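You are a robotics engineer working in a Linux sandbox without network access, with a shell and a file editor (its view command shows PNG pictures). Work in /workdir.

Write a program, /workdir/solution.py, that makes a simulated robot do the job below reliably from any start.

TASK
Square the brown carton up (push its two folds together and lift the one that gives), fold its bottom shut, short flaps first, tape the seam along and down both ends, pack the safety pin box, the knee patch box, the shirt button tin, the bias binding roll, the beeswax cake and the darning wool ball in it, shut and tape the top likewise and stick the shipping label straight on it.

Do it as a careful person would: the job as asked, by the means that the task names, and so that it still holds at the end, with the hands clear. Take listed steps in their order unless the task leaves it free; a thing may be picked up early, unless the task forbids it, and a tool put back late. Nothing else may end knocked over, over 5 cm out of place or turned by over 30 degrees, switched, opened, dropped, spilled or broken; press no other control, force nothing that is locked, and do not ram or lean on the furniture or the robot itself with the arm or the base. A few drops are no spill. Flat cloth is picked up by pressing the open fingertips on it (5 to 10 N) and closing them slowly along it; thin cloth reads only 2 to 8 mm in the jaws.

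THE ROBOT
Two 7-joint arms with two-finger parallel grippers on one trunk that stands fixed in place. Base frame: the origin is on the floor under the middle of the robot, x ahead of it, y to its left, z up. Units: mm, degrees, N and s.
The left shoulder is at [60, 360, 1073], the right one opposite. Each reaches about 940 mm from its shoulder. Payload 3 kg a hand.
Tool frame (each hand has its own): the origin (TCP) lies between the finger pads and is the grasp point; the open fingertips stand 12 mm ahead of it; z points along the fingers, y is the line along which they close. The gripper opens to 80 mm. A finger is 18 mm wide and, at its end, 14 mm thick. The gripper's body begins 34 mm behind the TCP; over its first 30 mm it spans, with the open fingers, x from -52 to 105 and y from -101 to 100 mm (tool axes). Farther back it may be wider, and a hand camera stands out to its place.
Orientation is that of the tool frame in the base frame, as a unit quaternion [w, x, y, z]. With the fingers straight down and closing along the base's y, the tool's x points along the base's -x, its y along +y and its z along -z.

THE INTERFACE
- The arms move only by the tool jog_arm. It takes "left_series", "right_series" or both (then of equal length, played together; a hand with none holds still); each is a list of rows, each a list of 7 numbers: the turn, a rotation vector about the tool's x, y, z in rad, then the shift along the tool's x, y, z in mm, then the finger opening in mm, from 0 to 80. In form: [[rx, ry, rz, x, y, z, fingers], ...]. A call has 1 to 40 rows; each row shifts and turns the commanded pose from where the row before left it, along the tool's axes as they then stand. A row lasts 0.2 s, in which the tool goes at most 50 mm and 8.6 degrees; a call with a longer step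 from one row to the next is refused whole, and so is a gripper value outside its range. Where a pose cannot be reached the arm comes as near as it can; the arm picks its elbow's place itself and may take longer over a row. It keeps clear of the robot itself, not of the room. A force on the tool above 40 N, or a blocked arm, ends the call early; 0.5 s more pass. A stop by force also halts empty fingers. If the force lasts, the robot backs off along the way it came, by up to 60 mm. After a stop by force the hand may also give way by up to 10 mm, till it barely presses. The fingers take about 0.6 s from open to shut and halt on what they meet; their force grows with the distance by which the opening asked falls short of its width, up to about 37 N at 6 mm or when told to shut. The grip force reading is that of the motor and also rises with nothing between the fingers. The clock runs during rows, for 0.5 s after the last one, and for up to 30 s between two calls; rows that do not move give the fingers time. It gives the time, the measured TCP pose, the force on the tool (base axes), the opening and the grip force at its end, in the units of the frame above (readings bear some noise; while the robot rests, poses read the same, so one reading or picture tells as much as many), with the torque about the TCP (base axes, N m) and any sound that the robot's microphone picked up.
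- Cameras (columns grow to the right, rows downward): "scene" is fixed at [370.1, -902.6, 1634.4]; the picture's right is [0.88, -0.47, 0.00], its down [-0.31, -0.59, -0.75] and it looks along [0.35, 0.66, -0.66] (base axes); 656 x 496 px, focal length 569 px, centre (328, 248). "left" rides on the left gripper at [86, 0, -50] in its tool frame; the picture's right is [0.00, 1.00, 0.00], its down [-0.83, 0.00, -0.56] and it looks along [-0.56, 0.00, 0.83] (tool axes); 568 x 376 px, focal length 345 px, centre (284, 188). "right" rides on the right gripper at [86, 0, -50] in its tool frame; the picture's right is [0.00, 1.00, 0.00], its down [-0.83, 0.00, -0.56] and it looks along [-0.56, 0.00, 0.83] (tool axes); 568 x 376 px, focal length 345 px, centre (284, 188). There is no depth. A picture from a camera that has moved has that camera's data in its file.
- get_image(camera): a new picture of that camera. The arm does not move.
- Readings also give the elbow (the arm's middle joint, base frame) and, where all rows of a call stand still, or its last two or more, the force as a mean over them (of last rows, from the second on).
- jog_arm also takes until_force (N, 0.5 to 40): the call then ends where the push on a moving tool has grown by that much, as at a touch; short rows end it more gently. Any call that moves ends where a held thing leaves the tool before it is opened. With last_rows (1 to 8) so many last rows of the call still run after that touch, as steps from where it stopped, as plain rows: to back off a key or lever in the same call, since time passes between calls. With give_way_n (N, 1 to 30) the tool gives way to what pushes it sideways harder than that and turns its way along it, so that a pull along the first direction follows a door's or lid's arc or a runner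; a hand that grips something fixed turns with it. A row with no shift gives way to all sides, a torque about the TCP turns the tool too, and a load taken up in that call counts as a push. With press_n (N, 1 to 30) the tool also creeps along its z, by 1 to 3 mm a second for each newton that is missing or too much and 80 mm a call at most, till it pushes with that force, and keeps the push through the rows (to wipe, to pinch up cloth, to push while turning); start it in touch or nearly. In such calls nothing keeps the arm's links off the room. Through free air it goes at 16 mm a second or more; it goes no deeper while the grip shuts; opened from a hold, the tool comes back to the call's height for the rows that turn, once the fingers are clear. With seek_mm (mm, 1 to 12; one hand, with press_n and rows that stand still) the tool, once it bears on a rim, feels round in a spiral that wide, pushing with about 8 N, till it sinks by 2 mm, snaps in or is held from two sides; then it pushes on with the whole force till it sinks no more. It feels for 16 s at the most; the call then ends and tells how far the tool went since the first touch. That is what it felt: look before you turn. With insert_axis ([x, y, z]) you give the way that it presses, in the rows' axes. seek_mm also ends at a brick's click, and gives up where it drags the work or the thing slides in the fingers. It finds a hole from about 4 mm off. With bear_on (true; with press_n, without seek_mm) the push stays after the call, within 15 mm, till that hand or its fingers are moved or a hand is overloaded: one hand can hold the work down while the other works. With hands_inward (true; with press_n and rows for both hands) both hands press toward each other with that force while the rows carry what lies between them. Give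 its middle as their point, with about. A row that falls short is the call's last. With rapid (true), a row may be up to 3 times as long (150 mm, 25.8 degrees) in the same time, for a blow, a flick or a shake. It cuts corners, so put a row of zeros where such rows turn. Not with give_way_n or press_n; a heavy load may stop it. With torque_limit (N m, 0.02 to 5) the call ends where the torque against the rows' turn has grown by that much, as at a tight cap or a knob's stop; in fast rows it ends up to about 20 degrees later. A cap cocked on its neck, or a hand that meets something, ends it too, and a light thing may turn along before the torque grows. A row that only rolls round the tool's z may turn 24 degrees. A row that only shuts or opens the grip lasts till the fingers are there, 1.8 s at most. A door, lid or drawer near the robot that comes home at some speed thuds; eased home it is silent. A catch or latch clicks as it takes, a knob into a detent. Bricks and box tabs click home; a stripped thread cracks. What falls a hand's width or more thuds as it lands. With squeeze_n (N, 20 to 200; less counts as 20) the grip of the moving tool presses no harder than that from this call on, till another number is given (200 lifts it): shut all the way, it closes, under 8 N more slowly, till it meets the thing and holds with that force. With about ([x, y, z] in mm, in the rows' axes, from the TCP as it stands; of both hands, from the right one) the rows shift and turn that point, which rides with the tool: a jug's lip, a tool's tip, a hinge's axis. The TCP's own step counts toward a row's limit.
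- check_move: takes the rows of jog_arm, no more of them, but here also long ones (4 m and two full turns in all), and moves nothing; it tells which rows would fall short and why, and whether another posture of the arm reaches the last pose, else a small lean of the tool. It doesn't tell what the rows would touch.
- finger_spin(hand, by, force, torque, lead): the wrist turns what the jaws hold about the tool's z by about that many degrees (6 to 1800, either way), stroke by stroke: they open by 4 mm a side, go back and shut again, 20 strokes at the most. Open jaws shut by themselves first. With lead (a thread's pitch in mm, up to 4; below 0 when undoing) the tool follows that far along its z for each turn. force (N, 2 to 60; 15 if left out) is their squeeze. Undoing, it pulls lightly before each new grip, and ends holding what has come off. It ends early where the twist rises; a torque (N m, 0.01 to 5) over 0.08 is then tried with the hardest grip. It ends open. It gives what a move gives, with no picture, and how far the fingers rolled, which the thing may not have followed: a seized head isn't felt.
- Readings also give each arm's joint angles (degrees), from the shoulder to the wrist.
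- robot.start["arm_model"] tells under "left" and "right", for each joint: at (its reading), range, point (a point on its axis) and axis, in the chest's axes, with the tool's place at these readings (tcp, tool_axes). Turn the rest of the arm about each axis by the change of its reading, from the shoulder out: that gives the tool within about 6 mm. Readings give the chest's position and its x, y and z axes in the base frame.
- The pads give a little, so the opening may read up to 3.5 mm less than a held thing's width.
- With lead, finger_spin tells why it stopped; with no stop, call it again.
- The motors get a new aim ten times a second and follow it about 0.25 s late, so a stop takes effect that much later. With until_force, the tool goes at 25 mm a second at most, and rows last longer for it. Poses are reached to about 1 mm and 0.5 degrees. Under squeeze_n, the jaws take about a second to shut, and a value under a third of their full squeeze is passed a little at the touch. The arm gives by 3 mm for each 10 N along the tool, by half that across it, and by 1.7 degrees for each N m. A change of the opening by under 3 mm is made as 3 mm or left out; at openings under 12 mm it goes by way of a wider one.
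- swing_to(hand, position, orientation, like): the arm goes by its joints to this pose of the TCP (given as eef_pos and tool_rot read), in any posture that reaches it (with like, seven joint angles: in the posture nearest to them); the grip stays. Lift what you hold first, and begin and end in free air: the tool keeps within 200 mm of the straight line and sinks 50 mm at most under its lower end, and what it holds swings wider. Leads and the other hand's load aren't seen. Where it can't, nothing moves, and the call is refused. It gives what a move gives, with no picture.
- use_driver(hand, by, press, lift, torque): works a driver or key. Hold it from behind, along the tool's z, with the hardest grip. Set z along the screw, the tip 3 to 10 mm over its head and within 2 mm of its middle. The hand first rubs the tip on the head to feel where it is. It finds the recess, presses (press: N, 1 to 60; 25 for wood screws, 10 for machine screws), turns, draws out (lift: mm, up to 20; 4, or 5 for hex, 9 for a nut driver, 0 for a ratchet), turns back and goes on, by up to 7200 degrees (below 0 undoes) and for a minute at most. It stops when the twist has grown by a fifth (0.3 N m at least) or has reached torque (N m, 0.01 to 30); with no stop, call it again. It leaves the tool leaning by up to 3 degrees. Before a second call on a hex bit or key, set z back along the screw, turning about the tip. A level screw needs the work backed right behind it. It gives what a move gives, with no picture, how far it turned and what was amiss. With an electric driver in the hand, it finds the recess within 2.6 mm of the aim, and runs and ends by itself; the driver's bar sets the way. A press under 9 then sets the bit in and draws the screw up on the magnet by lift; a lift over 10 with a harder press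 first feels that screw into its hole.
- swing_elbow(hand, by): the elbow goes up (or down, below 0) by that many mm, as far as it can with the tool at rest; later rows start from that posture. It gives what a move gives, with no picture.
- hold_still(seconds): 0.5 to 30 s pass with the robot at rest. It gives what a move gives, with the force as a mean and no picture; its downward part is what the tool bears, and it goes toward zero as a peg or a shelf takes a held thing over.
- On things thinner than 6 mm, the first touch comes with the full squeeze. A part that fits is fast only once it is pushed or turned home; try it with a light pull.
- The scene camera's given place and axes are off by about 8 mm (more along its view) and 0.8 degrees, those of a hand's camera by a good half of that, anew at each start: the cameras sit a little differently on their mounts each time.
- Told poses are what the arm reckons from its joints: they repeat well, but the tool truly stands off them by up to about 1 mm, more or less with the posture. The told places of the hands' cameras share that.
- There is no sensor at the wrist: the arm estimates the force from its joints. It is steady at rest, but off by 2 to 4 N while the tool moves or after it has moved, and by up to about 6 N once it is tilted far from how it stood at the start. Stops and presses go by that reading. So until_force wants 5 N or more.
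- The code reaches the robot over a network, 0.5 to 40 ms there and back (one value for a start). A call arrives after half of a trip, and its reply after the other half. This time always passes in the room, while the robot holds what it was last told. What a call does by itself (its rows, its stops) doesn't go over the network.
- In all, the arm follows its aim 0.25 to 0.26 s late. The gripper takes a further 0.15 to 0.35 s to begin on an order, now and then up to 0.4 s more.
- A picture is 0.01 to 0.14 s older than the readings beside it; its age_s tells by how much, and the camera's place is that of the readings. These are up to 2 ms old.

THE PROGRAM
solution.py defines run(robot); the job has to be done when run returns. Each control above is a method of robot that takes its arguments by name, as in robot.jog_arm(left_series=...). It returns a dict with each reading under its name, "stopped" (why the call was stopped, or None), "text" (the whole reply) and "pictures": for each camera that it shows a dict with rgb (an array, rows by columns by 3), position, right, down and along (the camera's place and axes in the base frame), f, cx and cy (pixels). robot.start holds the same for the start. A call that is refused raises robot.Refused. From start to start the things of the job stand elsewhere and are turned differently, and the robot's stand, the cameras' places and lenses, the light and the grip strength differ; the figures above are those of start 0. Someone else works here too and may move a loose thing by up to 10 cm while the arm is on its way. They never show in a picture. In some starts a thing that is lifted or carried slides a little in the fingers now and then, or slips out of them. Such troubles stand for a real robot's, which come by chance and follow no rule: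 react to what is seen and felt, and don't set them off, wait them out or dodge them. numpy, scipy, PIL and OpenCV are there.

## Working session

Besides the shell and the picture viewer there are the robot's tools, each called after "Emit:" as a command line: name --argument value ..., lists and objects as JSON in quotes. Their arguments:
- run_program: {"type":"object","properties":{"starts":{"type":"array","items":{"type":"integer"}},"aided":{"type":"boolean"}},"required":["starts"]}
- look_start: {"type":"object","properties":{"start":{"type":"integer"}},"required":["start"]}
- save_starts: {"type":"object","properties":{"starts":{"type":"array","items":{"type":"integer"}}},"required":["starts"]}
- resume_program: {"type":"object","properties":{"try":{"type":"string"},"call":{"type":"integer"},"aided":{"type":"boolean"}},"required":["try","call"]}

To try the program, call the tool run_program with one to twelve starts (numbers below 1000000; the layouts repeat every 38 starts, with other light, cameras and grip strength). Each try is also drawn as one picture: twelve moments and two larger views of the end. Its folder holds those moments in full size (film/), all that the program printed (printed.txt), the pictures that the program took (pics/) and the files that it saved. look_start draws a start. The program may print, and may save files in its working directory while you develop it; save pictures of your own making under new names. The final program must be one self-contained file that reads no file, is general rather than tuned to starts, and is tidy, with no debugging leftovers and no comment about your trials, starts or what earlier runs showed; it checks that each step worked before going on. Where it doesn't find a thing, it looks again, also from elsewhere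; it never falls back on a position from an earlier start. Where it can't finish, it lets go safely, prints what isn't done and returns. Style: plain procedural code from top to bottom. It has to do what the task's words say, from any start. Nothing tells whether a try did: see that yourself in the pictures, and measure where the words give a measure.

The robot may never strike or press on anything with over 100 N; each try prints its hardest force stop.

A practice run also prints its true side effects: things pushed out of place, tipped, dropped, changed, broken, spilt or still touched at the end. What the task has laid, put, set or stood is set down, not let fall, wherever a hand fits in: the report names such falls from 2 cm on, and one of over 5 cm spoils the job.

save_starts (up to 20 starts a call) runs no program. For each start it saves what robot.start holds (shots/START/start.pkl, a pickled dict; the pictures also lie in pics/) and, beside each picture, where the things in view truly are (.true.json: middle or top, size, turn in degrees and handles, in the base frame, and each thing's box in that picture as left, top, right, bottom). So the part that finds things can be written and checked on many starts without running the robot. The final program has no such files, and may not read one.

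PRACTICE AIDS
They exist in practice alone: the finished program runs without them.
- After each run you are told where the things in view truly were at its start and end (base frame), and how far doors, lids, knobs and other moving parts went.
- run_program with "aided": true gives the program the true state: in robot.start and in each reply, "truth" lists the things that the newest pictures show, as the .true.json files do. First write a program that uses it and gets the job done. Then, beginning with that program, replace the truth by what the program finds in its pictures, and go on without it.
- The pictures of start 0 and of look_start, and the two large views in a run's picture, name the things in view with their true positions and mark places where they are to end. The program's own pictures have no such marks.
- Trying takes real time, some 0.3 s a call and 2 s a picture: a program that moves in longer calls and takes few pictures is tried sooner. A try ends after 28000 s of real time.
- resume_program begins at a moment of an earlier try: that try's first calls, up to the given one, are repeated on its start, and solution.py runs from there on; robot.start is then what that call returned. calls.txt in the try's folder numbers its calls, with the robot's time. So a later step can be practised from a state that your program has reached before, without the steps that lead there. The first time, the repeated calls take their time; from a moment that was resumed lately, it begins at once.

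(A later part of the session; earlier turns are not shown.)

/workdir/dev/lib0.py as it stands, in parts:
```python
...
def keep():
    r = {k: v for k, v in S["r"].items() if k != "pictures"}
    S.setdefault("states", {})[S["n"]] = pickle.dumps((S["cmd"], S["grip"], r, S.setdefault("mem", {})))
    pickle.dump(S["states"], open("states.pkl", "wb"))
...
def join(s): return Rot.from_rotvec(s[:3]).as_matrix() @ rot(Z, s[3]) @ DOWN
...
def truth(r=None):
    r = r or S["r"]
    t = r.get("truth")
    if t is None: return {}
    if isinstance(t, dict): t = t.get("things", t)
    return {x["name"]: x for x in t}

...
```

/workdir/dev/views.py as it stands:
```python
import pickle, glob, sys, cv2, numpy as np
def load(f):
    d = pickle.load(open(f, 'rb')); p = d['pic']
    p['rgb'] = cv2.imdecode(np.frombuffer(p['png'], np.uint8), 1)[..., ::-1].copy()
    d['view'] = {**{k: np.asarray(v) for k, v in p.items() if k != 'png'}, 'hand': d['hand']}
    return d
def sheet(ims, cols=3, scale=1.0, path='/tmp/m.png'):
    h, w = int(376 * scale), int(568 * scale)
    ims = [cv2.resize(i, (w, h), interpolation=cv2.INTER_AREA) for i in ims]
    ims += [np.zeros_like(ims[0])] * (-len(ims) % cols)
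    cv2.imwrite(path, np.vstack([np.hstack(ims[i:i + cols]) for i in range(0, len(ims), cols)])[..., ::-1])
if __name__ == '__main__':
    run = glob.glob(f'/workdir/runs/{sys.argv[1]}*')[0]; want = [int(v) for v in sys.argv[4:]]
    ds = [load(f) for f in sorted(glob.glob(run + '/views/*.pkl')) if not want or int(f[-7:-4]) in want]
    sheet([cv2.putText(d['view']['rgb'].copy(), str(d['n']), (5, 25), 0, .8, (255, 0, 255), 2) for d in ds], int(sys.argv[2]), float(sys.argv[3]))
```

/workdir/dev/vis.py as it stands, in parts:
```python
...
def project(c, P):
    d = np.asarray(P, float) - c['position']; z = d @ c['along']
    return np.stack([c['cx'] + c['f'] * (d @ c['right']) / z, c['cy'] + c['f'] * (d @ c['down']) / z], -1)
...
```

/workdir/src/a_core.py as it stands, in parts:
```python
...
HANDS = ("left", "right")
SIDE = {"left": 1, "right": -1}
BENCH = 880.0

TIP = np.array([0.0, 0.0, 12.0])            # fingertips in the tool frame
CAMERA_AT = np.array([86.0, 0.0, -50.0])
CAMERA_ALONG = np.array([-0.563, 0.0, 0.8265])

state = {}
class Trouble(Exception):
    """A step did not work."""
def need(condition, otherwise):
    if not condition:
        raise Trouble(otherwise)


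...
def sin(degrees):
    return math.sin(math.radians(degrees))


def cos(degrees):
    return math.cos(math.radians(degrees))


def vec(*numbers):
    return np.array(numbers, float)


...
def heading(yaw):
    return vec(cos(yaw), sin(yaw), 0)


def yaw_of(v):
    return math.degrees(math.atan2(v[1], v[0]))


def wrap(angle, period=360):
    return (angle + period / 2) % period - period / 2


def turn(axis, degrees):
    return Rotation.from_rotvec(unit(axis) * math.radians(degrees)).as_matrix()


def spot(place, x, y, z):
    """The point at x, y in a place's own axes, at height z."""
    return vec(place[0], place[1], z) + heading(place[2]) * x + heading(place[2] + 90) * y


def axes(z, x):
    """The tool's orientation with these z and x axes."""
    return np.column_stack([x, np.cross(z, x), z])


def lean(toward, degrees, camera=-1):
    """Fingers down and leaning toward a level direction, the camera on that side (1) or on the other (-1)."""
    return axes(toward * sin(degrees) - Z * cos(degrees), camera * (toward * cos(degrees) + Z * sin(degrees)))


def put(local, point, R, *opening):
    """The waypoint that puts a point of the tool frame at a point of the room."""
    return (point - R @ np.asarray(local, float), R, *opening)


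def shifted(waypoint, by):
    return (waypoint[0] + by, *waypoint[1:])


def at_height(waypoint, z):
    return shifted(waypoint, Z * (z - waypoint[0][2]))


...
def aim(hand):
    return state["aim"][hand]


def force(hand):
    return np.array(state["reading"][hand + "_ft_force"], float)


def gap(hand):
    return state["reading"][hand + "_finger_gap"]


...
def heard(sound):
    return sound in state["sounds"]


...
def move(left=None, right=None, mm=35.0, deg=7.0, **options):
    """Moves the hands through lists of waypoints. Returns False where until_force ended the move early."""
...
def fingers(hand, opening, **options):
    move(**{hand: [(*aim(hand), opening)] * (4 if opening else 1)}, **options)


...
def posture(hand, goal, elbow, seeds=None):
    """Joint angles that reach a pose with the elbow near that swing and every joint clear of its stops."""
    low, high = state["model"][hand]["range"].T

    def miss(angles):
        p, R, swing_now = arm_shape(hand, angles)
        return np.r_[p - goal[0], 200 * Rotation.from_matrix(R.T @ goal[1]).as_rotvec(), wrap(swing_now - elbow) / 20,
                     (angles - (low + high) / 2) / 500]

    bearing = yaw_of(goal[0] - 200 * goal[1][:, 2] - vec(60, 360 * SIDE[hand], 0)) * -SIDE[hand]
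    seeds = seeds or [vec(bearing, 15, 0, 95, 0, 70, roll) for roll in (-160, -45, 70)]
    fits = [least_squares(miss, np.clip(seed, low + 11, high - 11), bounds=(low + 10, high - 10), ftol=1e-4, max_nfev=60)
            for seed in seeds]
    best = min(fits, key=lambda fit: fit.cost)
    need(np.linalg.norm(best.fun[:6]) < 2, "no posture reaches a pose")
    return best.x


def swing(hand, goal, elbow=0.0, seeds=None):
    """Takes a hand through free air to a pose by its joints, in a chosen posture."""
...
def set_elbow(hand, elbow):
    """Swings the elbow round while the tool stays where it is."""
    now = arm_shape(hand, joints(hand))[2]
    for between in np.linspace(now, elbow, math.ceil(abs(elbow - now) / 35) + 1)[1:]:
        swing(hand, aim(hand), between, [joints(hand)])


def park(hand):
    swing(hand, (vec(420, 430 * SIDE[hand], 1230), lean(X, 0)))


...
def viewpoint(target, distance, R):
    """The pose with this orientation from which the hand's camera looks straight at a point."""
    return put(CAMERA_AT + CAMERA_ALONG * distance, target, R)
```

```bash
cd /workdir; cat > src/d_job.py <<'EOF'


# ---------------------------------------------------------------- squaring the carton up

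def clearance(points, place, low, high):
    """How far the nearest of the points lies outside a rectangle given in a place's axes."""
    local = (points - place[:2]) @ np.array(sides(place))[:, :2].T
    return np.maximum(low - local, local - high).max(axis=1).min()


def obstacles():
    return tuple(points_on(parts)[:, :2] for parts in (gun_parts(state["gun"]), tray_parts(state["tray"])))


def working_place():
    """Where the carton stands between the tray and the tape gun while it is worked on."""
    gun, tray = obstacles()
    x = max(state["edge"] + 85, 630)
    y = min(max(gun[:, 1].max() + 255, -20), tray[:, 1].min() - 145)
    return vec(x, y, np.interp(y, (-115, -40), (-10, 0)))


def make_room(flat):
    """Slides the flat carton to where a hand fits in beside each of its folds. Returns where it then lies."""
    gun, tray = obstacles()

    def free(place):
        return clearance(np.vstack([gun, tray]), place, vec(-121, -185), vec(121, 185))

    def merit(place):
        room = min(free(place) - 4, clearance(gun, place, vec(-105, -223), vec(105, 0)),
                   clearance(tray, place, vec(-36, 0), vec(36, 218)))
        return min(room, 14) + 2 * min(room, 4) - abs(place[0] - home) / 20 - abs(place[2]) / 6

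    home = max(state["edge"] + 125, 660)
    goal = max((vec(x, y, yaw) for x in np.arange(state["edge"] + 100, 760, 20) for y in range(-260, 120, 5)
                for yaw in range(-30, 31, 5)), key=merit)
    if merit(flat) > merit(goal) - 4:
        return flat
    ways = [np.vstack([np.linspace(flat, via, 12), np.linspace(via, goal, 12)[1:]])
            for via in ((flat + goal) / 2, vec(*goal[:2], flat[2]), vec(*flat[:2], goal[2]))]
    way = max(ways, key=lambda places: min(8, *map(free, places[1:])))

    def on_card(place, height):
        return put(TIP, spot(place, 0, 0, BENCH + 7 + height), lean(heading(place[2] - (flat[2] + goal[2]) / 2), 0), 80)

    swing("right", on_card(flat, 170))
    move(right=[on_card(flat, 15)])
    move(right=[on_card(flat, -3.5)], mm=5)
    move(right=[on_card(place, -3.5) for place in way[1:]], mm=12, deg=5)
    move(right=[on_card(goal, 15), on_card(goal, 170)], mm=25)
    return goal


def at_fixed_fold(flat, inward, height, degrees=8):
    return put(TIP_EDGE, spot(flat, 0, 185 - inward, BENCH + height), lean(-sides(flat)[1], degrees), 40)


def at_giving_fold(flat, inward, height):
    return put(TIP_EDGE, spot(flat, 0, inward - 185, BENCH + height), lean(sides(flat)[1], -6), 40)


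def push_folds(flat):
    """Pushes the folds together, lifts the one that gives until the walls stand square, and eases off."""
    def opened(angle, squeeze=0):
        slide = np.interp(angle, (30, 75), (0, 120))
        return (at_fixed_fold(flat, slide, np.interp(angle, (30, 45), (2.8, 9)), np.interp(angle, (45, 80), (8, 28))),
                at_giving_fold(flat, 148 - 150 * cos(angle) - slide + squeeze, 150 * sin(angle) - 7))

    move([at_fixed_fold(flat, -12, 40)], [at_giving_fold(flat, -12, 40)])
    move([at_fixed_fold(flat, -10, 2.8)], [at_giving_fold(flat, -10, 1)], mm=12)
    move([at_fixed_fold(flat, 2.5, 2.8)], [at_giving_fold(flat, 2.5, 1), at_giving_fold(flat, 2.5, 10.5)], mm=3)
    move([at_fixed_fold(flat, 9, 2.8)], [at_giving_fold(flat, 10, 10.5)], mm=2)
    move(*zip(opened(10, 8), opened(15, 4), opened(20, 1)), mm=4)
    move(*zip(*[opened(angle) for angle in (*range(25, 90, 5), *range(90, 39, -5))]), mm=10)
    move([opened(40)[0]], [opened(40, -25)[1]], mm=4)
    move([at_fixed_fold(flat, -15, 50), at_fixed_fold(flat, -15, 200)], [at_giving_fold(flat, -30, 130), at_giving_fold(flat, -30, 220)])


def square_up(flat):
    """Opens the flat carton into a sleeve. Returns where it lies and the angle that its walls keep."""
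    for attempt in range(4):
        if attempt < 3:
            flat = make_room(flat)
        swing("right", at_giving_fold(flat, -15, 170))
        swing("left", at_fixed_fold(flat, -15, 170))
        seen, _ = find_carton(flat, "flat", HANDS)
        settled, flat = np.abs(seen - flat).max() < 8, seen
        if settled or attempt == 3:
            push_folds(flat)
            flat, shear = find_carton(flat, "lying", HANDS)
            if shear > 20:
                return flat, shear
        park("left")
    raise Trouble("the carton did not open")


def flap_grip(place, tilt):
    """The right hand's orientation for a long flap that points at the robot, dipped by tilt."""
    across, along = sides(place)
    return axes(across * cos(tilt) - Z * sin(tilt), -along)


def pinch(hand, what):
    fingers(hand, 0, squeeze_n=200)
    need(1.5 < gap(hand) < 7, f"the fingers did not get {what}")


def stand_on_end(flat, shear, box):
    """Takes the lying sleeve by its upper bottom flap and stands it at the working place, bottom up."""
    across = sides(flat)[0]
    flap = spot(flat, -109, 75 - 75 * cos(shear), BENCH + 5 + 150 * sin(shear))
    end = spot(box, 154 * sin(shear) - 77, -75 * cos(shear), BENCH + 231)
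    park("left")
    swing("right", (flap - across * 50 + Z * 150, flap_grip(flat, 50)), -30)
    move(right=[(flap - across * 45 + Z * 20, flap_grip(flat, 32), 60)])
    move(right=[(flap + Z * 3, flap_grip(flat, 32))], mm=10)
    pinch("right", "the bottom flap")
    move(right=[(flap + Z * 60 + across * 10, flap_grip(flat, 45)), (flap + Z * 150 + across * 50, flap_grip(flat, 70)),
                (end + Z * 70, flap_grip(box, 95)), (end + Z * 20, flap_grip(box, 95))], mm=15, deg=4)
    move(right=[(end, flap_grip(box, 95))], mm=5)
    fingers("right", 30)
    move(right=[(end + Z * 100, flap_grip(box, 90))])


def on_near_flap(box, z, height=0.0):
    """The left hand's pose for pinching the long flap on the robot's side."""
    return spot(box, -77, 48, z + 64 + height), lean(-sides(box)[1], 0)


def take_near_flap(box, hinge):
    swing("left", on_near_flap(box, hinge, 100))
    move(left=[(*on_near_flap(box, hinge, 40), 56)])
    move(left=[on_near_flap(box, hinge)], mm=12)
    pinch("left", "the long flap")


def push_square(box, shear):
    """Swings the standing sleeve's right wall round to a right angle while the left hand holds the near wall."""
    across, along = sides(box)

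    def at_wall(angle, off, height=55, degrees=0):
        wall = across * sin(angle) - along * cos(angle)
        outside = np.cross(wall, Z)
        return put(TIP, spot(box, -75, -110, BOTTOM_HINGE + height) + wall * 75 + outside * off, lean(-outside, degrees), 60)

    swing("right", at_wall(shear, 45, 150))
    move(right=[at_wall(shear, 45), at_wall(shear, 25)])
    move(right=[at_wall(angle, 12) for angle in np.linspace(shear + 4, 90, 10)] + [at_wall(90, 10, 52, 30)], mm=8)


# ---------------------------------------------------------------- folding flaps

def on_flap(hinge, inward, angle, radius, R, opening, finger=TIP, card=3.5):
    """Fingertips against the outside of a flap that leans inward by an angle."""
    outside = Z * sin(angle) - inward * cos(angle)
    touch = hinge + (inward * sin(angle) + Z * cos(angle)) * radius + outside * (card + 9 * abs(R[:, 0] @ outside))
    return put(finger, touch, R, opening)


def behind_flap(hinge, inward, angle, radius, opening):
    """Leaning fingers outside a flap; one that is bent far out rests its edge on them."""
    if angle >= -35:
        return on_flap(hinge, inward, angle, radius, lean(inward, 35), opening)
    edge = hinge + (inward * sin(angle) + Z * cos(angle)) * 75 + (Z * sin(angle) - inward * cos(angle)) * 3.5
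    return put((-9, 0, radius - 63), edge, lean(inward, 35), opening)


def astride_flap(hinge, inward, angle, radius, R):
    """Open fingers on both sides of a flap, the outer one pushing it inward with its pad."""
    finger = TIP - R.T @ inward * 40
    if angle >= 0:
        return on_flap(hinge, inward, angle, radius, R, 80, finger)
    return put(finger - vec(0, 0, 15), hinge + inward * (75 * sin(angle) - 3.5) + Z * 75 * cos(angle), R, 80)


def bear_down(hand, newtons):
    """Lowers a hand until it presses with that force."""
    for _ in range(14):
        missing = newtons - force(hand)[2]
        if missing < 1.5:
            return
        move(**{hand: [shifted(aim(hand), -Z * min(missing / 3.5, 4))]})
    raise Trouble("the hand found nothing to hold down")


def fold_shut(box, hinge, splay):
    """Folds the short flaps and then the long ones. The left hand begins on the near flap and ends holding the seam down."""
    across, along = sides(box)

    def at(a, b, h):
        return spot(box, b, a, hinge + h)

    def on_right_flap(a, h):
        return put(TIP, at(a, 0, h), lean(along, 47), 60)

    def on_near_end(angle, back=0):
        fold = turn(along, angle)
        return at(0, -75.25, 4) + fold @ (Z * 56 - along * (97 + back) - across * 1.75), fold @ lean(along, 70)

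    def on_far_flap(angle, a=10, degrees=20):
        return astride_flap(at(a, 75.25, 4), -across, angle, 60, lean(-along, degrees))

    def on_seam(h, opening):
        return put(TIP, at(75, 0, h), lean(-along, 3), opening)

    move(right=[behind_flap(at(-110, 0, 0), along, angle, 55, 60) for angle in range(-splay, 6, 5)]
         + [on_right_flap(-95, 48), on_right_flap(-91, 30), on_right_flap(-88, 9)], mm=6)
    fingers("left", 30)
    way = [astride_flap(at(110, 42, 0), -along, angle, 60 + max(0, angle) / 10, lean(-across, 5))
           for angle in (-splay - 10, *range(-splay, 91, 5))]
    move(left=[at_height(aim("left"), hinge + 135), at_height(way[0], hinge + 135), way[0]])
    move(left=way[1:], mm=6)

    move(right=[on_right_flap(-100, 20), on_right_flap(-150, 40)], mm=10)
    move(right=[(*on_near_end(-8, 45), 50), on_near_end(-8)], mm=15)
    pinch("right", "the near long flap")
    move(right=[on_near_end(angle) for angle in range(-5, 61, 5)], mm=8, deg=5)
    move(left=[at_height(aim("left"), hinge + 116)], mm=15)
    move(left=[at_height(on_far_flap(-20), hinge + 116), on_far_flap(-20)])
    move(left=[on_far_flap(angle) for angle in (*range(-10, 51, 10), 58)] + [on_far_flap(58, 75, 3), on_seam(39, 44)], mm=7)
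    fingers("right", 14)
    move(right=[on_near_end(60, 50), (at(-300, -50, 170), lean(along, 20), 80)], mm=20)
    move(left=[on_seam(14, 40), on_seam(8, 40)], mm=4)
    bear_down("left", 14)


def splay_flaps(box, outward, reach, hinge, degrees):
    """Bends a pair of opposite flaps far outward, so that they stay out of the way."""
    def inside(hand, angle):
        out = outward * SIDE[hand]
        R = lean(-out, np.interp(angle, (60, 120), (20, 0)))
        return on_flap(spot(box, 0, 0, hinge) + out * reach, out, angle, 58, R, 40, card=0)

    for hand in ("right", "left"):
        swing(hand, at_height(inside(hand, -10), 1130), -15)
    move(*[[at_height(inside(hand, -10), 1075), inside(hand, -10)] for hand in HANDS], mm=18)
    angles = [*range(0, degrees, 10), *range(degrees, degrees // 2 - 11, -10)]
    move(*[[inside(hand, angle) for angle in angles] for hand in HANDS], mm=8, deg=4)
    move(*[[at_height(aim(hand), 1130)] for hand in HANDS])


def raise_long_flaps(box):
    """Bends the splayed long flaps back until they stand nearly upright."""
    def outside(hand, angle, off=0):
        out = sides(box)[0] * SIDE[hand]
        return shifted(behind_flap(spot(box, 0, 0, TOP_HINGE + 4) + out * 75.25, -out, angle, 60, 40), out * off)

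    for hand in ("right", "left"):
        swing(hand, at_height(outside(hand, -80, 25), 1130), -15)
    move(*[[outside(hand, -80, 25)] for hand in HANDS], mm=20)
    move(*[[outside(hand, angle) for angle in (*range(-80, 20, 10), *range(20, -31, -10))] for hand in HANDS], mm=9)
    move(*[[at_height(aim(hand), 1130)] for hand in HANDS])


# ---------------------------------------------------------------- turning the carton

def drag_round(box, goal, lift):
    """Turns the upright carton on the bench by its near long flap, which the left hand then still holds."""
    take_near_flap(box, TOP_HINGE)
    move(left=[on_near_flap(place, TOP_HINGE, lift) for place in np.linspace(box, goal, 9)] + [on_near_flap(goal, TOP_HINGE)],
         mm=10, deg=4)


def tip_over(box, goal):
    """Clamps the taped carton between both hands and lays it on its side, the open end toward the robot."""
    def on_end(hand, place, roll, off, b, z):
        out = sides(place)[1] * SIDE[hand]
        return put(TIP, spot(place, b, 0, z) + out * (113.5 + off), turn(sides(place)[1], roll) @ axes(-out, -Z), 30)

    def both(*stages, **options):
        move(*[[on_end(hand, *stage) for stage in stages] for hand in HANDS], **options)

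    for hand in ("right", "left"):
        swing(hand, on_end(hand, box, 125, 40, -48, 1150), -10)
    both((box, 125, 40, -48, 1100), (box, 125, 20, -48, 1016))
    both((box, 125, -7, -48, 1016), mm=3)
    both((box, 125, -7, -48, 1066), mm=10)
    both(*[(box + (goal - box) * k, 125 + 90 * k, -7, 117 * k - 48, 1066) for k in np.linspace(0, 1, 10)[1:]], deg=5)
    both((goal, 215, -7, 69, 1007), mm=8)
    both((goal, 215, 20, 69, 1007), mm=5)
    both((goal, 215, 40, 69, 1150))
    return vec(*spot(goal, 54, 0, 0)[:2], goal[2])


def set_upright(side, box):
    """Takes the carton that lies on its side by the upper long flap and stands it at the working place."""
    across = sides(side)[0]
    flap, end = spot(side, -100, 0, BENCH + 155.5), spot(box, 77, 0, BENCH + 149)
    park("left")
    swing("right", (flap - across * 70 + Z * 110, flap_grip(side, 35)), -30)
    move(right=[(flap - across * 60, flap_grip(side, 0), 50)])
    move(right=[(flap, flap_grip(side, 0))], mm=12)
    pinch("right", "the top flap")
    move(right=[(flap + Z * 40 + across * 20, flap_grip(side, 10)), (flap + Z * 70 + across * 70, flap_grip(side, 45)),
                (end + Z * 32, flap_grip(box, 93))], mm=15, deg=4)
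    move(right=[(end, flap_grip(box, 90))], mm=5)
    fingers("right", 30)
    move(right=[at_height(aim("right"), 1130)])


# ---------------------------------------------------------------- taping

def on_handle(gun, height=0.0):
    return spot(gun, -45, -18, BENCH + 43.5 + height), lean(heading(gun[2]), 0)


def take_gun():
    swing("right", on_handle(state["gun"], 190))
    state["gun"] = find_gun(state["gun"])
    move(right=[(*on_handle(state["gun"], 70), 50)])
    move(right=[on_handle(state["gun"])], mm=15)
    fingers("right", 0, squeeze_n=200)
    need(18 < gap("right") < 26, "the fingers did not get the tape gun")
    state["holding"] = "gun"
    move(right=[on_handle(state["gun"], 30), on_handle(state["gun"], 300)], mm=25)


def put_gun_back():
    swing("right", on_handle(state["gun"], 300))
    move(right=[on_handle(state["gun"], 20)], mm=25)
    move(right=[on_handle(state["gun"])], mm=5)
    fingers("right", 50)
    state["holding"] = None
    move(right=[on_handle(state["gun"], 250)])


def tape_seam(box, top):
    """Runs the tape up the right wall, along the seam and down the left wall. The left hand begins on the seam."""
    across, along = sides(box)

    def roller(a, h, pitch):
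        return put(ROLLER, spot(box, 0, a, top + h), axes(across, along * cos(pitch) + Z * sin(pitch)))

    def anchor(h):
        return put(TIP_EDGE, spot(box, 0, -80, top + h), lean(across, 20), 20)

    take_gun()
    swing("right", roller(-300, 110, 85), -55)
    move(right=[roller(-200, 4, 85), roller(-150, -48, 85)], mm=25)
    move(right=[roller(-128, -48, 85)], mm=6)
    move(right=[roller(-120, -48, 85)], mm=3)
    move(right=[roller(-120, 0, 85)] + [roller(-110.5 - 10 * cos(t), 3 + 10 * sin(t), 85) for t in (30, 60, 90)]
         + [roller(-80, 12.5, 80)], mm=5)
    need(heard("rip"), "the tape did not take on the right wall")

    move(left=[shifted(aim("left"), Z * 40)], mm=10)
    move(left=[(vec(600, 450, 1230), aim("left")[1])])
    swing("left", (vec(580, 500, 1250), lean(X, 25)), 15)
    move(right=[roller(-60, 12, 70), roller(0, 11, 55), roller(100, 10, 35)], mm=10)
    need(heard("rip"), "the tape did not run along the seam")

    move(right=[roller(100, 25, 30)], deg=4)
    set_elbow("right", 80)
    move(right=[roller(108, 11, 10)], deg=4)
    crossing = [(vec(580, 500, 1250), lean(X, 25)), (spot(box, -40, 275, top + 275), lean(X, 25)),
                (spot(box, -20, 35, top + 245), lean(X, 25)), anchor(120)]
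    move(left=crossing[1:] + [anchor(20)])
    move(left=[anchor(1)], mm=5)
    bear_down("left", 14)
    move(right=[roller(112.5 + 13 * sin(t), 12 * cos(t) - 1, 20) for t in (0, 30, 60, 90)] + [roller(120, -4, 20)], mm=3)
    move(right=[roller(120, -52, 20)], mm=4)
    need(heard("rip"), "the tape did not take on the left wall")
    for pitch in range(36, 61, 6):
        move(right=[roller(120, -52, pitch)], deg=2)
        if heard("snap"):
            break
    need(heard("snap"), "the tape was not cut")
    move(right=[roller(140, -52, 40), roller(145, 0, 20)], mm=8)
    move(left=[anchor(20)], mm=8)
    move(left=crossing[::-1])
    move(right=[roller(140, 60, 20)])
    set_elbow("right", -40)
    move(right=[roller(0, 80, 45), roller(-230, 110, 85)])
    put_gun_back()


# ---------------------------------------------------------------- packing

def item_grip(name, place):
    """The level direction and the lean with which the left hand takes an item, and the item's width that way."""
    grips = []
    for offset, width in ITEMS[name]["grips"]:
        toward = heading(place[2] + offset)
        for degrees in (23, 26, 29, 32, 35):
            wrist = spot(place, 0, 0, TRAY_FLOOR + 20) - lean(toward, degrees)[:, 2] * 207
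            excess = max(0, np.linalg.norm(wrist - vec(60, 360, 1073)) - 785)
            grips.append((excess + degrees + width / 2 + abs(wrap(yaw_of(toward) + 15)) / 9, degrees, width, toward))
    return min(grips, key=lambda grip: grip[0])[1:]


def pack(box):
    """Sets the items down in the carton in two stacks, one on each side of its middle line."""
    across = sides(box)[0]
    level = {1: BENCH + 3.5, -1: BENCH + 3.5}
    park("right")
    for name, item in ITEMS.items():
        side, held_at = item["stack"], min(item["height"] - 3, 22)

        def on_item(place, height):
            return spot(place, 0, 0, TRAY_FLOOR + held_at + height), lean(toward, degrees, 1), min(width + 20, 80)

        def in_carton(z):
            return spot(box, 35 * side, 0, z), lean(across * side, degrees, 1)

        place = state["items"][name]
        degrees, width, toward = item_grip(name, place)
        swing("left", on_item(place, 200))
        place = find_item(name, place)
        degrees, width, toward = item_grip(name, place)
        move(left=[on_item(place, 70)])
        move(left=[on_item(place, 0)], mm=15)
        fingers("left", 0, squeeze_n=20)
        need(abs(gap("left") - width) < 9, f"the fingers did not get the {name}")
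        move(left=[on_item(place, 30)[:2], on_item(place, 200)[:2]], mm=25)
        swing("left", in_carton(1110))
        move(left=[in_carton(level[side] + held_at + 16)], mm=25)
        move(left=[in_carton(level[side] + held_at - 1)], mm=5, until_force=6)
        fingers("left", min(width + 10, 80))
        move(left=[in_carton(1120)], mm=20)
        level[side] += item["height"]


# ---------------------------------------------------------------- labelling

def label_grip(toward, tilt):
    return axes(toward * cos(tilt) - Z * sin(tilt), np.cross(toward, Z))


def take_label():
    """Pinches the label's overhanging end and peels it off the feeder."""
    swing("right", viewpoint(spot(state["label"], 0, 0, LABEL_LEVEL), 260, label_grip(heading(state["label"][2]), 75)))
    label = state["label"] = find_label(state["label"])

    def at_end(inward, height, tilt=35):
        return spot(label, inward - 57, 0, LABEL_LEVEL + height), label_grip(heading(label[2]), tilt)

    swing("right", at_end(-50, 110, 50), -20)
    move(right=[(*at_end(-25, 14), 36)], mm=20)
    move(right=[at_end(6, 7)], mm=6)
    fingers("right", 0, squeeze_n=200)
    need(0.2 < gap("right") < 3, "the fingers did not get the label")
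    move(right=[at_end(6, 20)], mm=4)
    move(right=[at_end(-10, 50, 30)], mm=6)
    move(right=[at_end(-20, 200)], mm=20)


def stick_label(box):
    """Lays the label along the top, holds its far end with the left hand, lets go and presses it on."""
    along = sides(box)[1]

    def holding(a, h, tilt):
        return spot(box, 0, a, TOP + h), label_grip(along, tilt)

    def pressing(a, h):
        return put(TIP_EDGE, spot(box, 0, a, TOP + h), lean(-along, 25), 30)

    swing("right", holding(-20, 180, 35))
    move(right=[holding(-20, 120, 35)], mm=20)
    move(right=[holding(-15, 85, 35), holding(-30, 55, 42), holding(-42, 28, 50)], mm=6)
    swing("left", pressing(110, 170))
    move(left=[pressing(48, 60), pressing(48, 8)])
    move(left=[pressing(48, -2.5)], mm=3)
    fingers("right", 16)
    move(right=[holding(-75, 28, 50)], mm=4)
    move(right=[holding(-130, 60, 50), holding(-250, 200, 60)], mm=20)
    move(left=[pressing(a, h) for a in (48, 20, -8, -32, -50) for h in (8, -2.5, 8)], mm=5)
    move(left=[pressing(0, 60), pressing(100, 200)])


# ---------------------------------------------------------------- the job

def do_job():
    flat = survey()
    work = working_place()
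    flat, shear = square_up(flat)
    stand_on_end(flat, shear, work)
    box, shear = look_at_carton(work, "sleeve", HANDS)
    take_near_flap(box, BOTTOM_HINGE)
    push_square(box, shear)
    fold_shut(box, BOTTOM_HINGE, 5)
    box, _ = look_at_carton(box, "bottom up", ["right"])
    tape_seam(box, BOTTOM)

    box, _ = look_at_carton(box, "bottom up", HANDS)
    side, _ = look_at_carton(tip_over(box, work), "on its side", HANDS)
    set_upright(side, work)
    box, _ = look_at_carton(work, "open", HANDS)
    splay_flaps(box, sides(box)[1], 110, TOP_HINGE, 100)
    box, _ = look_at_carton(box, "open", HANDS)
    turned = vec(*work[:2], 60)
    drag_round(box, turned, 8)
    fingers("left", 30)
    move(left=[at_height(aim("left"), 1130)])
    box, _ = look_at_carton(turned, "open", HANDS)
    splay_flaps(box, sides(box)[0], 75.25, TOP_HINGE + 4, 150)
    box, _ = look_at_carton(box, "open", HANDS)
    pack(box)

    box, _ = look_at_carton(box, "open", HANDS)
    raise_long_flaps(box)
    box, _ = look_at_carton(box, "open", HANDS)
    drag_round(box, work, 1)
    box, _ = look_at_carton(work, "open", ["right"])
    start = shifted(behind_flap(spot(box, 0, -110, TOP_HINGE), sides(box)[1], -60, 55, 60), -sides(box)[1] * 20)
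    swing("right", at_height(start, 1130))
    move(right=[start])
    fold_shut(box, TOP_HINGE, 55)
    box, _ = look_at_carton(box, "shut", ["right"])
    tape_seam(box, TOP)

    box, _ = look_at_carton(box, "shut", HANDS)
    park("left")
    take_label()
    stick_label(box)
    look_at_carton(box, "shut", HANDS)
    for hand in HANDS:
        park(hand)
EOF
python3 - <<'EOF'
import re
s=open('/workdir/src/a_core.py').read()
s=s.replace('''TIP = np.array([0.0, 0.0, 12.0])            # fingertips in the tool frame
CAMERA_AT = np.array([86.0, 0.0, -50.0])
CAMERA_ALONG = np.array([-0.563, 0.0, 0.8265])
''','''TRAY_FLOOR = BENCH + 5
LABEL_LEVEL = BENCH + 75
BOTTOM_HINGE, BOTTOM = BENCH + 163.5, BENCH + 168     # short flaps' creases and the shut face, bottom up
TOP_HINGE, TOP = BENCH + 91.5, BENCH + 95             # the same, upright

# Points and directions in the tool frame
TIP = np.array([0.0, 0.0, 12.0])
TIP_EDGE = np.array([-9.0, 0.0, 12.0])                # the fingertips' edge away from the camera
ROLLER = np.array([-185.5, -31.5, 14.5])              # the held tape gun's roller
CAMERA_AT = np.array([86.0, 0.0, -50.0])
CAMERA_ALONG = np.array([-0.563, 0.0, 0.8265])

ROUND = range(0, 360, 10)
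ITEMS = {   # grips: the directions, in the item's axes, along which the fingers may lie, and its width between them
    "safety pin box": dict(height=22, stack=1, grips=[(0, 44), (90, 62), (180, 44), (270, 62)]),
    "knee patch box": dict(height=26, stack=-1, grips=[(0, 48), (90, 66), (180, 48), (270, 66)]),
    "shirt button tin": dict(height=24, stack=1, grips=[(yaw, 50) for yaw in ROUND]),
    "bias binding roll": dict(height=28, stack=-1, grips=[(yaw, 50) for yaw in ROUND]),
    "beeswax cake": dict(height=22, stack=-1, grips=[(yaw, 42) for yaw in range(30, 360, 60)]),
    "darning wool ball": dict(height=32, stack=1, grips=[(yaw, 52) for yaw in ROUND]),
}
''')
s=s.replace('''def axes(z, x):''','''def sides(place):
    """A place's x and y axes. A carton's x runs across it, away from the robot, and its y along it, to the left."""
    return heading(place[2]), heading(place[2] + 90)


def axes(z, x):''')
s=s.replace("seeds = seeds or [vec(bearing, 15, 0, 95, 0, 70, roll) for roll in (-160, -45, 70)]","seeds = seeds or [vec(bearing, 15, 0, 95, twist, 70, roll) for twist in (-100, 0, 100) for roll in (-130, 40)]")
open('/workdir/src/a_core.py','w').write(s)
EOF
python3 - <<'EOF'
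import pickle
T=pickle.load(open('/workdir/runs/066_start8/truth.pkl','rb'))
print(T['teal tape gun']); print(T['beeswax cake']); print(T['brown carton back wall'])
EOF
python3 dev/views.py 066_start8 2 1.0 21 23 25 27
```

```text
{'name': 'teal tape gun', 'centre': [729.0, -338.0, 909.0], 'size': [307.0, 125.0, 58.0], 'yaw': 7.0, 'tilt': 0, 'foot_top_z': [880.0, 938.0], 'handles': [[638.0, -367.0, 909.0]]}
{'name': 'beeswax cake', 'centre': [807.0, 406.0, 896.0], 'size': [42.0, 48.0, 22.0], 'yaw': -27.0, 'tilt': 0, 'foot_top_z': [885.0, 907.0]}
{'name': 'brown carton back wall', 'centre': [743.0, -65.0, 891.0], 'moves': 'turns', 'axis': [-0.81, -0.59, 0.0], 'pivot': [808.0, -154.0, 889.0], 'now': 178.0, 'shut_open': [90.0, 0.0]}
```

View /tmp/m.png

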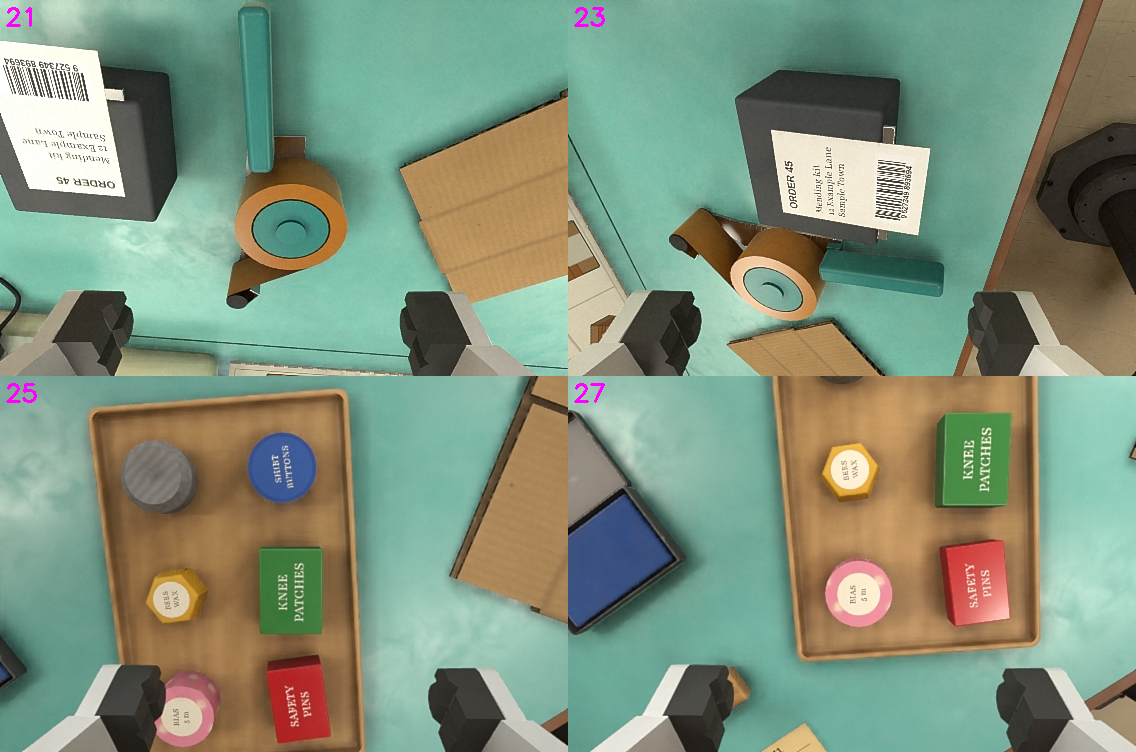

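```bash
cd /workdir; cat > dev/colours.py <<'EOF'
import sys; sys.path.insert(0, '/workdir/dev')
from views import *
import vis, math
def sp(c, yaw, x, y, z):
    a = math.radians(yaw); return np.array([c[0] + x*math.cos(a) - y*math.sin(a), c[1] + x*math.sin(a) + y*math.cos(a), z])
out = {}
for run in sorted(glob.glob('/workdir/runs/06[5-9]_start*')):
    T = pickle.load(open(run + '/truth.pkl', 'rb'))
    for f in sorted(glob.glob(run + '/views/*.pkl')):
        d = load(f); v = d['view']
        if d['hand'] == 'scene': continue
        hsv = cv2.cvtColor(cv2.GaussianBlur(v['rgb'], (0, 0), 1.0).astype(np.float32) / 255, cv2.COLOR_RGB2HSV)
        def take(name, P):
            uv = vis.project(v, np.array(P)).astype(int)
            if (uv > 5).all() and (uv < (560, 270)).all() and (np.array(P) - v['position']).dot(v['along']).min() > 50:
                s = hsv[uv[:, 1], uv[:, 0]]; s[:, 0] = (s[:, 0] + 60) % 360 - 60; out.setdefault(name, []).append(np.median(s, 0))
        ring = lambda t, r, z, o=(0, 0): [sp(t['centre'], t['yaw'], o[0] + r*math.cos(k), o[1] + r*math.sin(k), z) for k in np.arange(0, 6.28, .3)]
        for n, r in (("safety pin box", 16), ("knee patch box", 16), ("shirt button tin", 16), ("bias binding roll", 21), ("beeswax cake", 19), ("darning wool ball", 12)):
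            if n in T: take(n, ring(T[n], r, T[n]['foot_top_z'][1] - 3))
        take('tray', ring(T['order tray'], 15, 885, (46, 0)))
        for o in ((0, 0), (180, 60)): take('card', ring(T['brown carton'], 25, 890, o))
        take('table', ring(T['brown carton'], 15, 880, (75, 160))); take('table', ring(T['teal tape gun'], 15, 880, (-90, 45)))
        take('roll', ring(T['teal tape gun'], 46, 938, (35.5, 8.5))); take('handle', ring(T['teal tape gun'], 3, 927, (-94, -18)))
        take('label', ring(T['shipping label'], 30, 955))
for n, s in out.items():
    s = np.array(s); print(f"{n:18s}", len(s), *[f"{k} " + " ".join(f"{x:.2f}" if k != 'H' else f"{x:.0f}" for x in np.percentile(s[:, i], (0, 5, 50, 95, 100))) + " |" for i, k in enumerate('HSV')])
EOF
python3 dev/colours.py; python3 - <<'EOF'
import sys; sys.path.insert(0,'/workdir/dev')
from views import *
ims=[]
for s in range(2,14):
    d=load(f'/workdir/runs/066_start{s}/views/004.pkl'); ims.append(d['view']['rgb'])
sheet(ims,4,0.55)
EOF
```

```text
card               201 H 32 33 35 38 40 | S 0.36 0.38 0.43 0.49 0.51 | V 0.36 0.44 0.54 0.66 0.74 |
table              143 H 154 161 172 179 181 | S 0.22 0.27 0.37 0.43 0.44 | V 0.45 0.50 0.64 0.79 0.88 |
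roll               18 H 31 31 32 141 175 | S 0.37 0.39 0.72 0.79 0.80 | V 0.45 0.45 0.57 0.69 0.73 |
handle             23 H 168 169 177 180 181 | S 0.38 0.45 0.55 0.59 0.59 | V 0.38 0.39 0.49 0.56 0.62 |
label              31 H 0 35 75 154 180 | S 0.00 0.02 0.04 0.09 0.11 | V 0.68 0.70 0.92 0.99 1.00 |
safety pin box     39 H -2 -2 -1 2 3 | S 0.40 0.46 0.73 0.81 0.83 | V 0.54 0.56 0.66 0.85 0.87 |
knee patch box     37 H 107 114 124 133 140 | S 0.11 0.17 0.50 0.53 0.55 | V 0.38 0.40 0.47 0.83 0.86 |
shirt button tin   26 H 219 219 220 221 221 | S 0.46 0.52 0.63 0.67 0.71 | V 0.49 0.51 0.59 0.75 0.83 |
bias binding roll  33 H -27 -23 -14 13 33 | S 0.24 0.29 0.34 0.38 0.39 | V 0.59 0.65 0.80 0.98 0.99 |
beeswax cake       40 H 31 36 41 45 46 | S 0.36 0.37 0.61 0.69 0.73 | V 0.42 0.43 0.61 0.80 0.84 |
darning wool ball  23 H 35 37 140 203 203 | S 0.02 0.02 0.04 0.14 0.14 | V 0.38 0.38 0.48 0.57 0.66 |
tray               34 H 32 33 35 39 113 | S 0.29 0.38 0.44 0.51 0.53 | V 0.38 0.44 0.61 0.75 0.78 |
```

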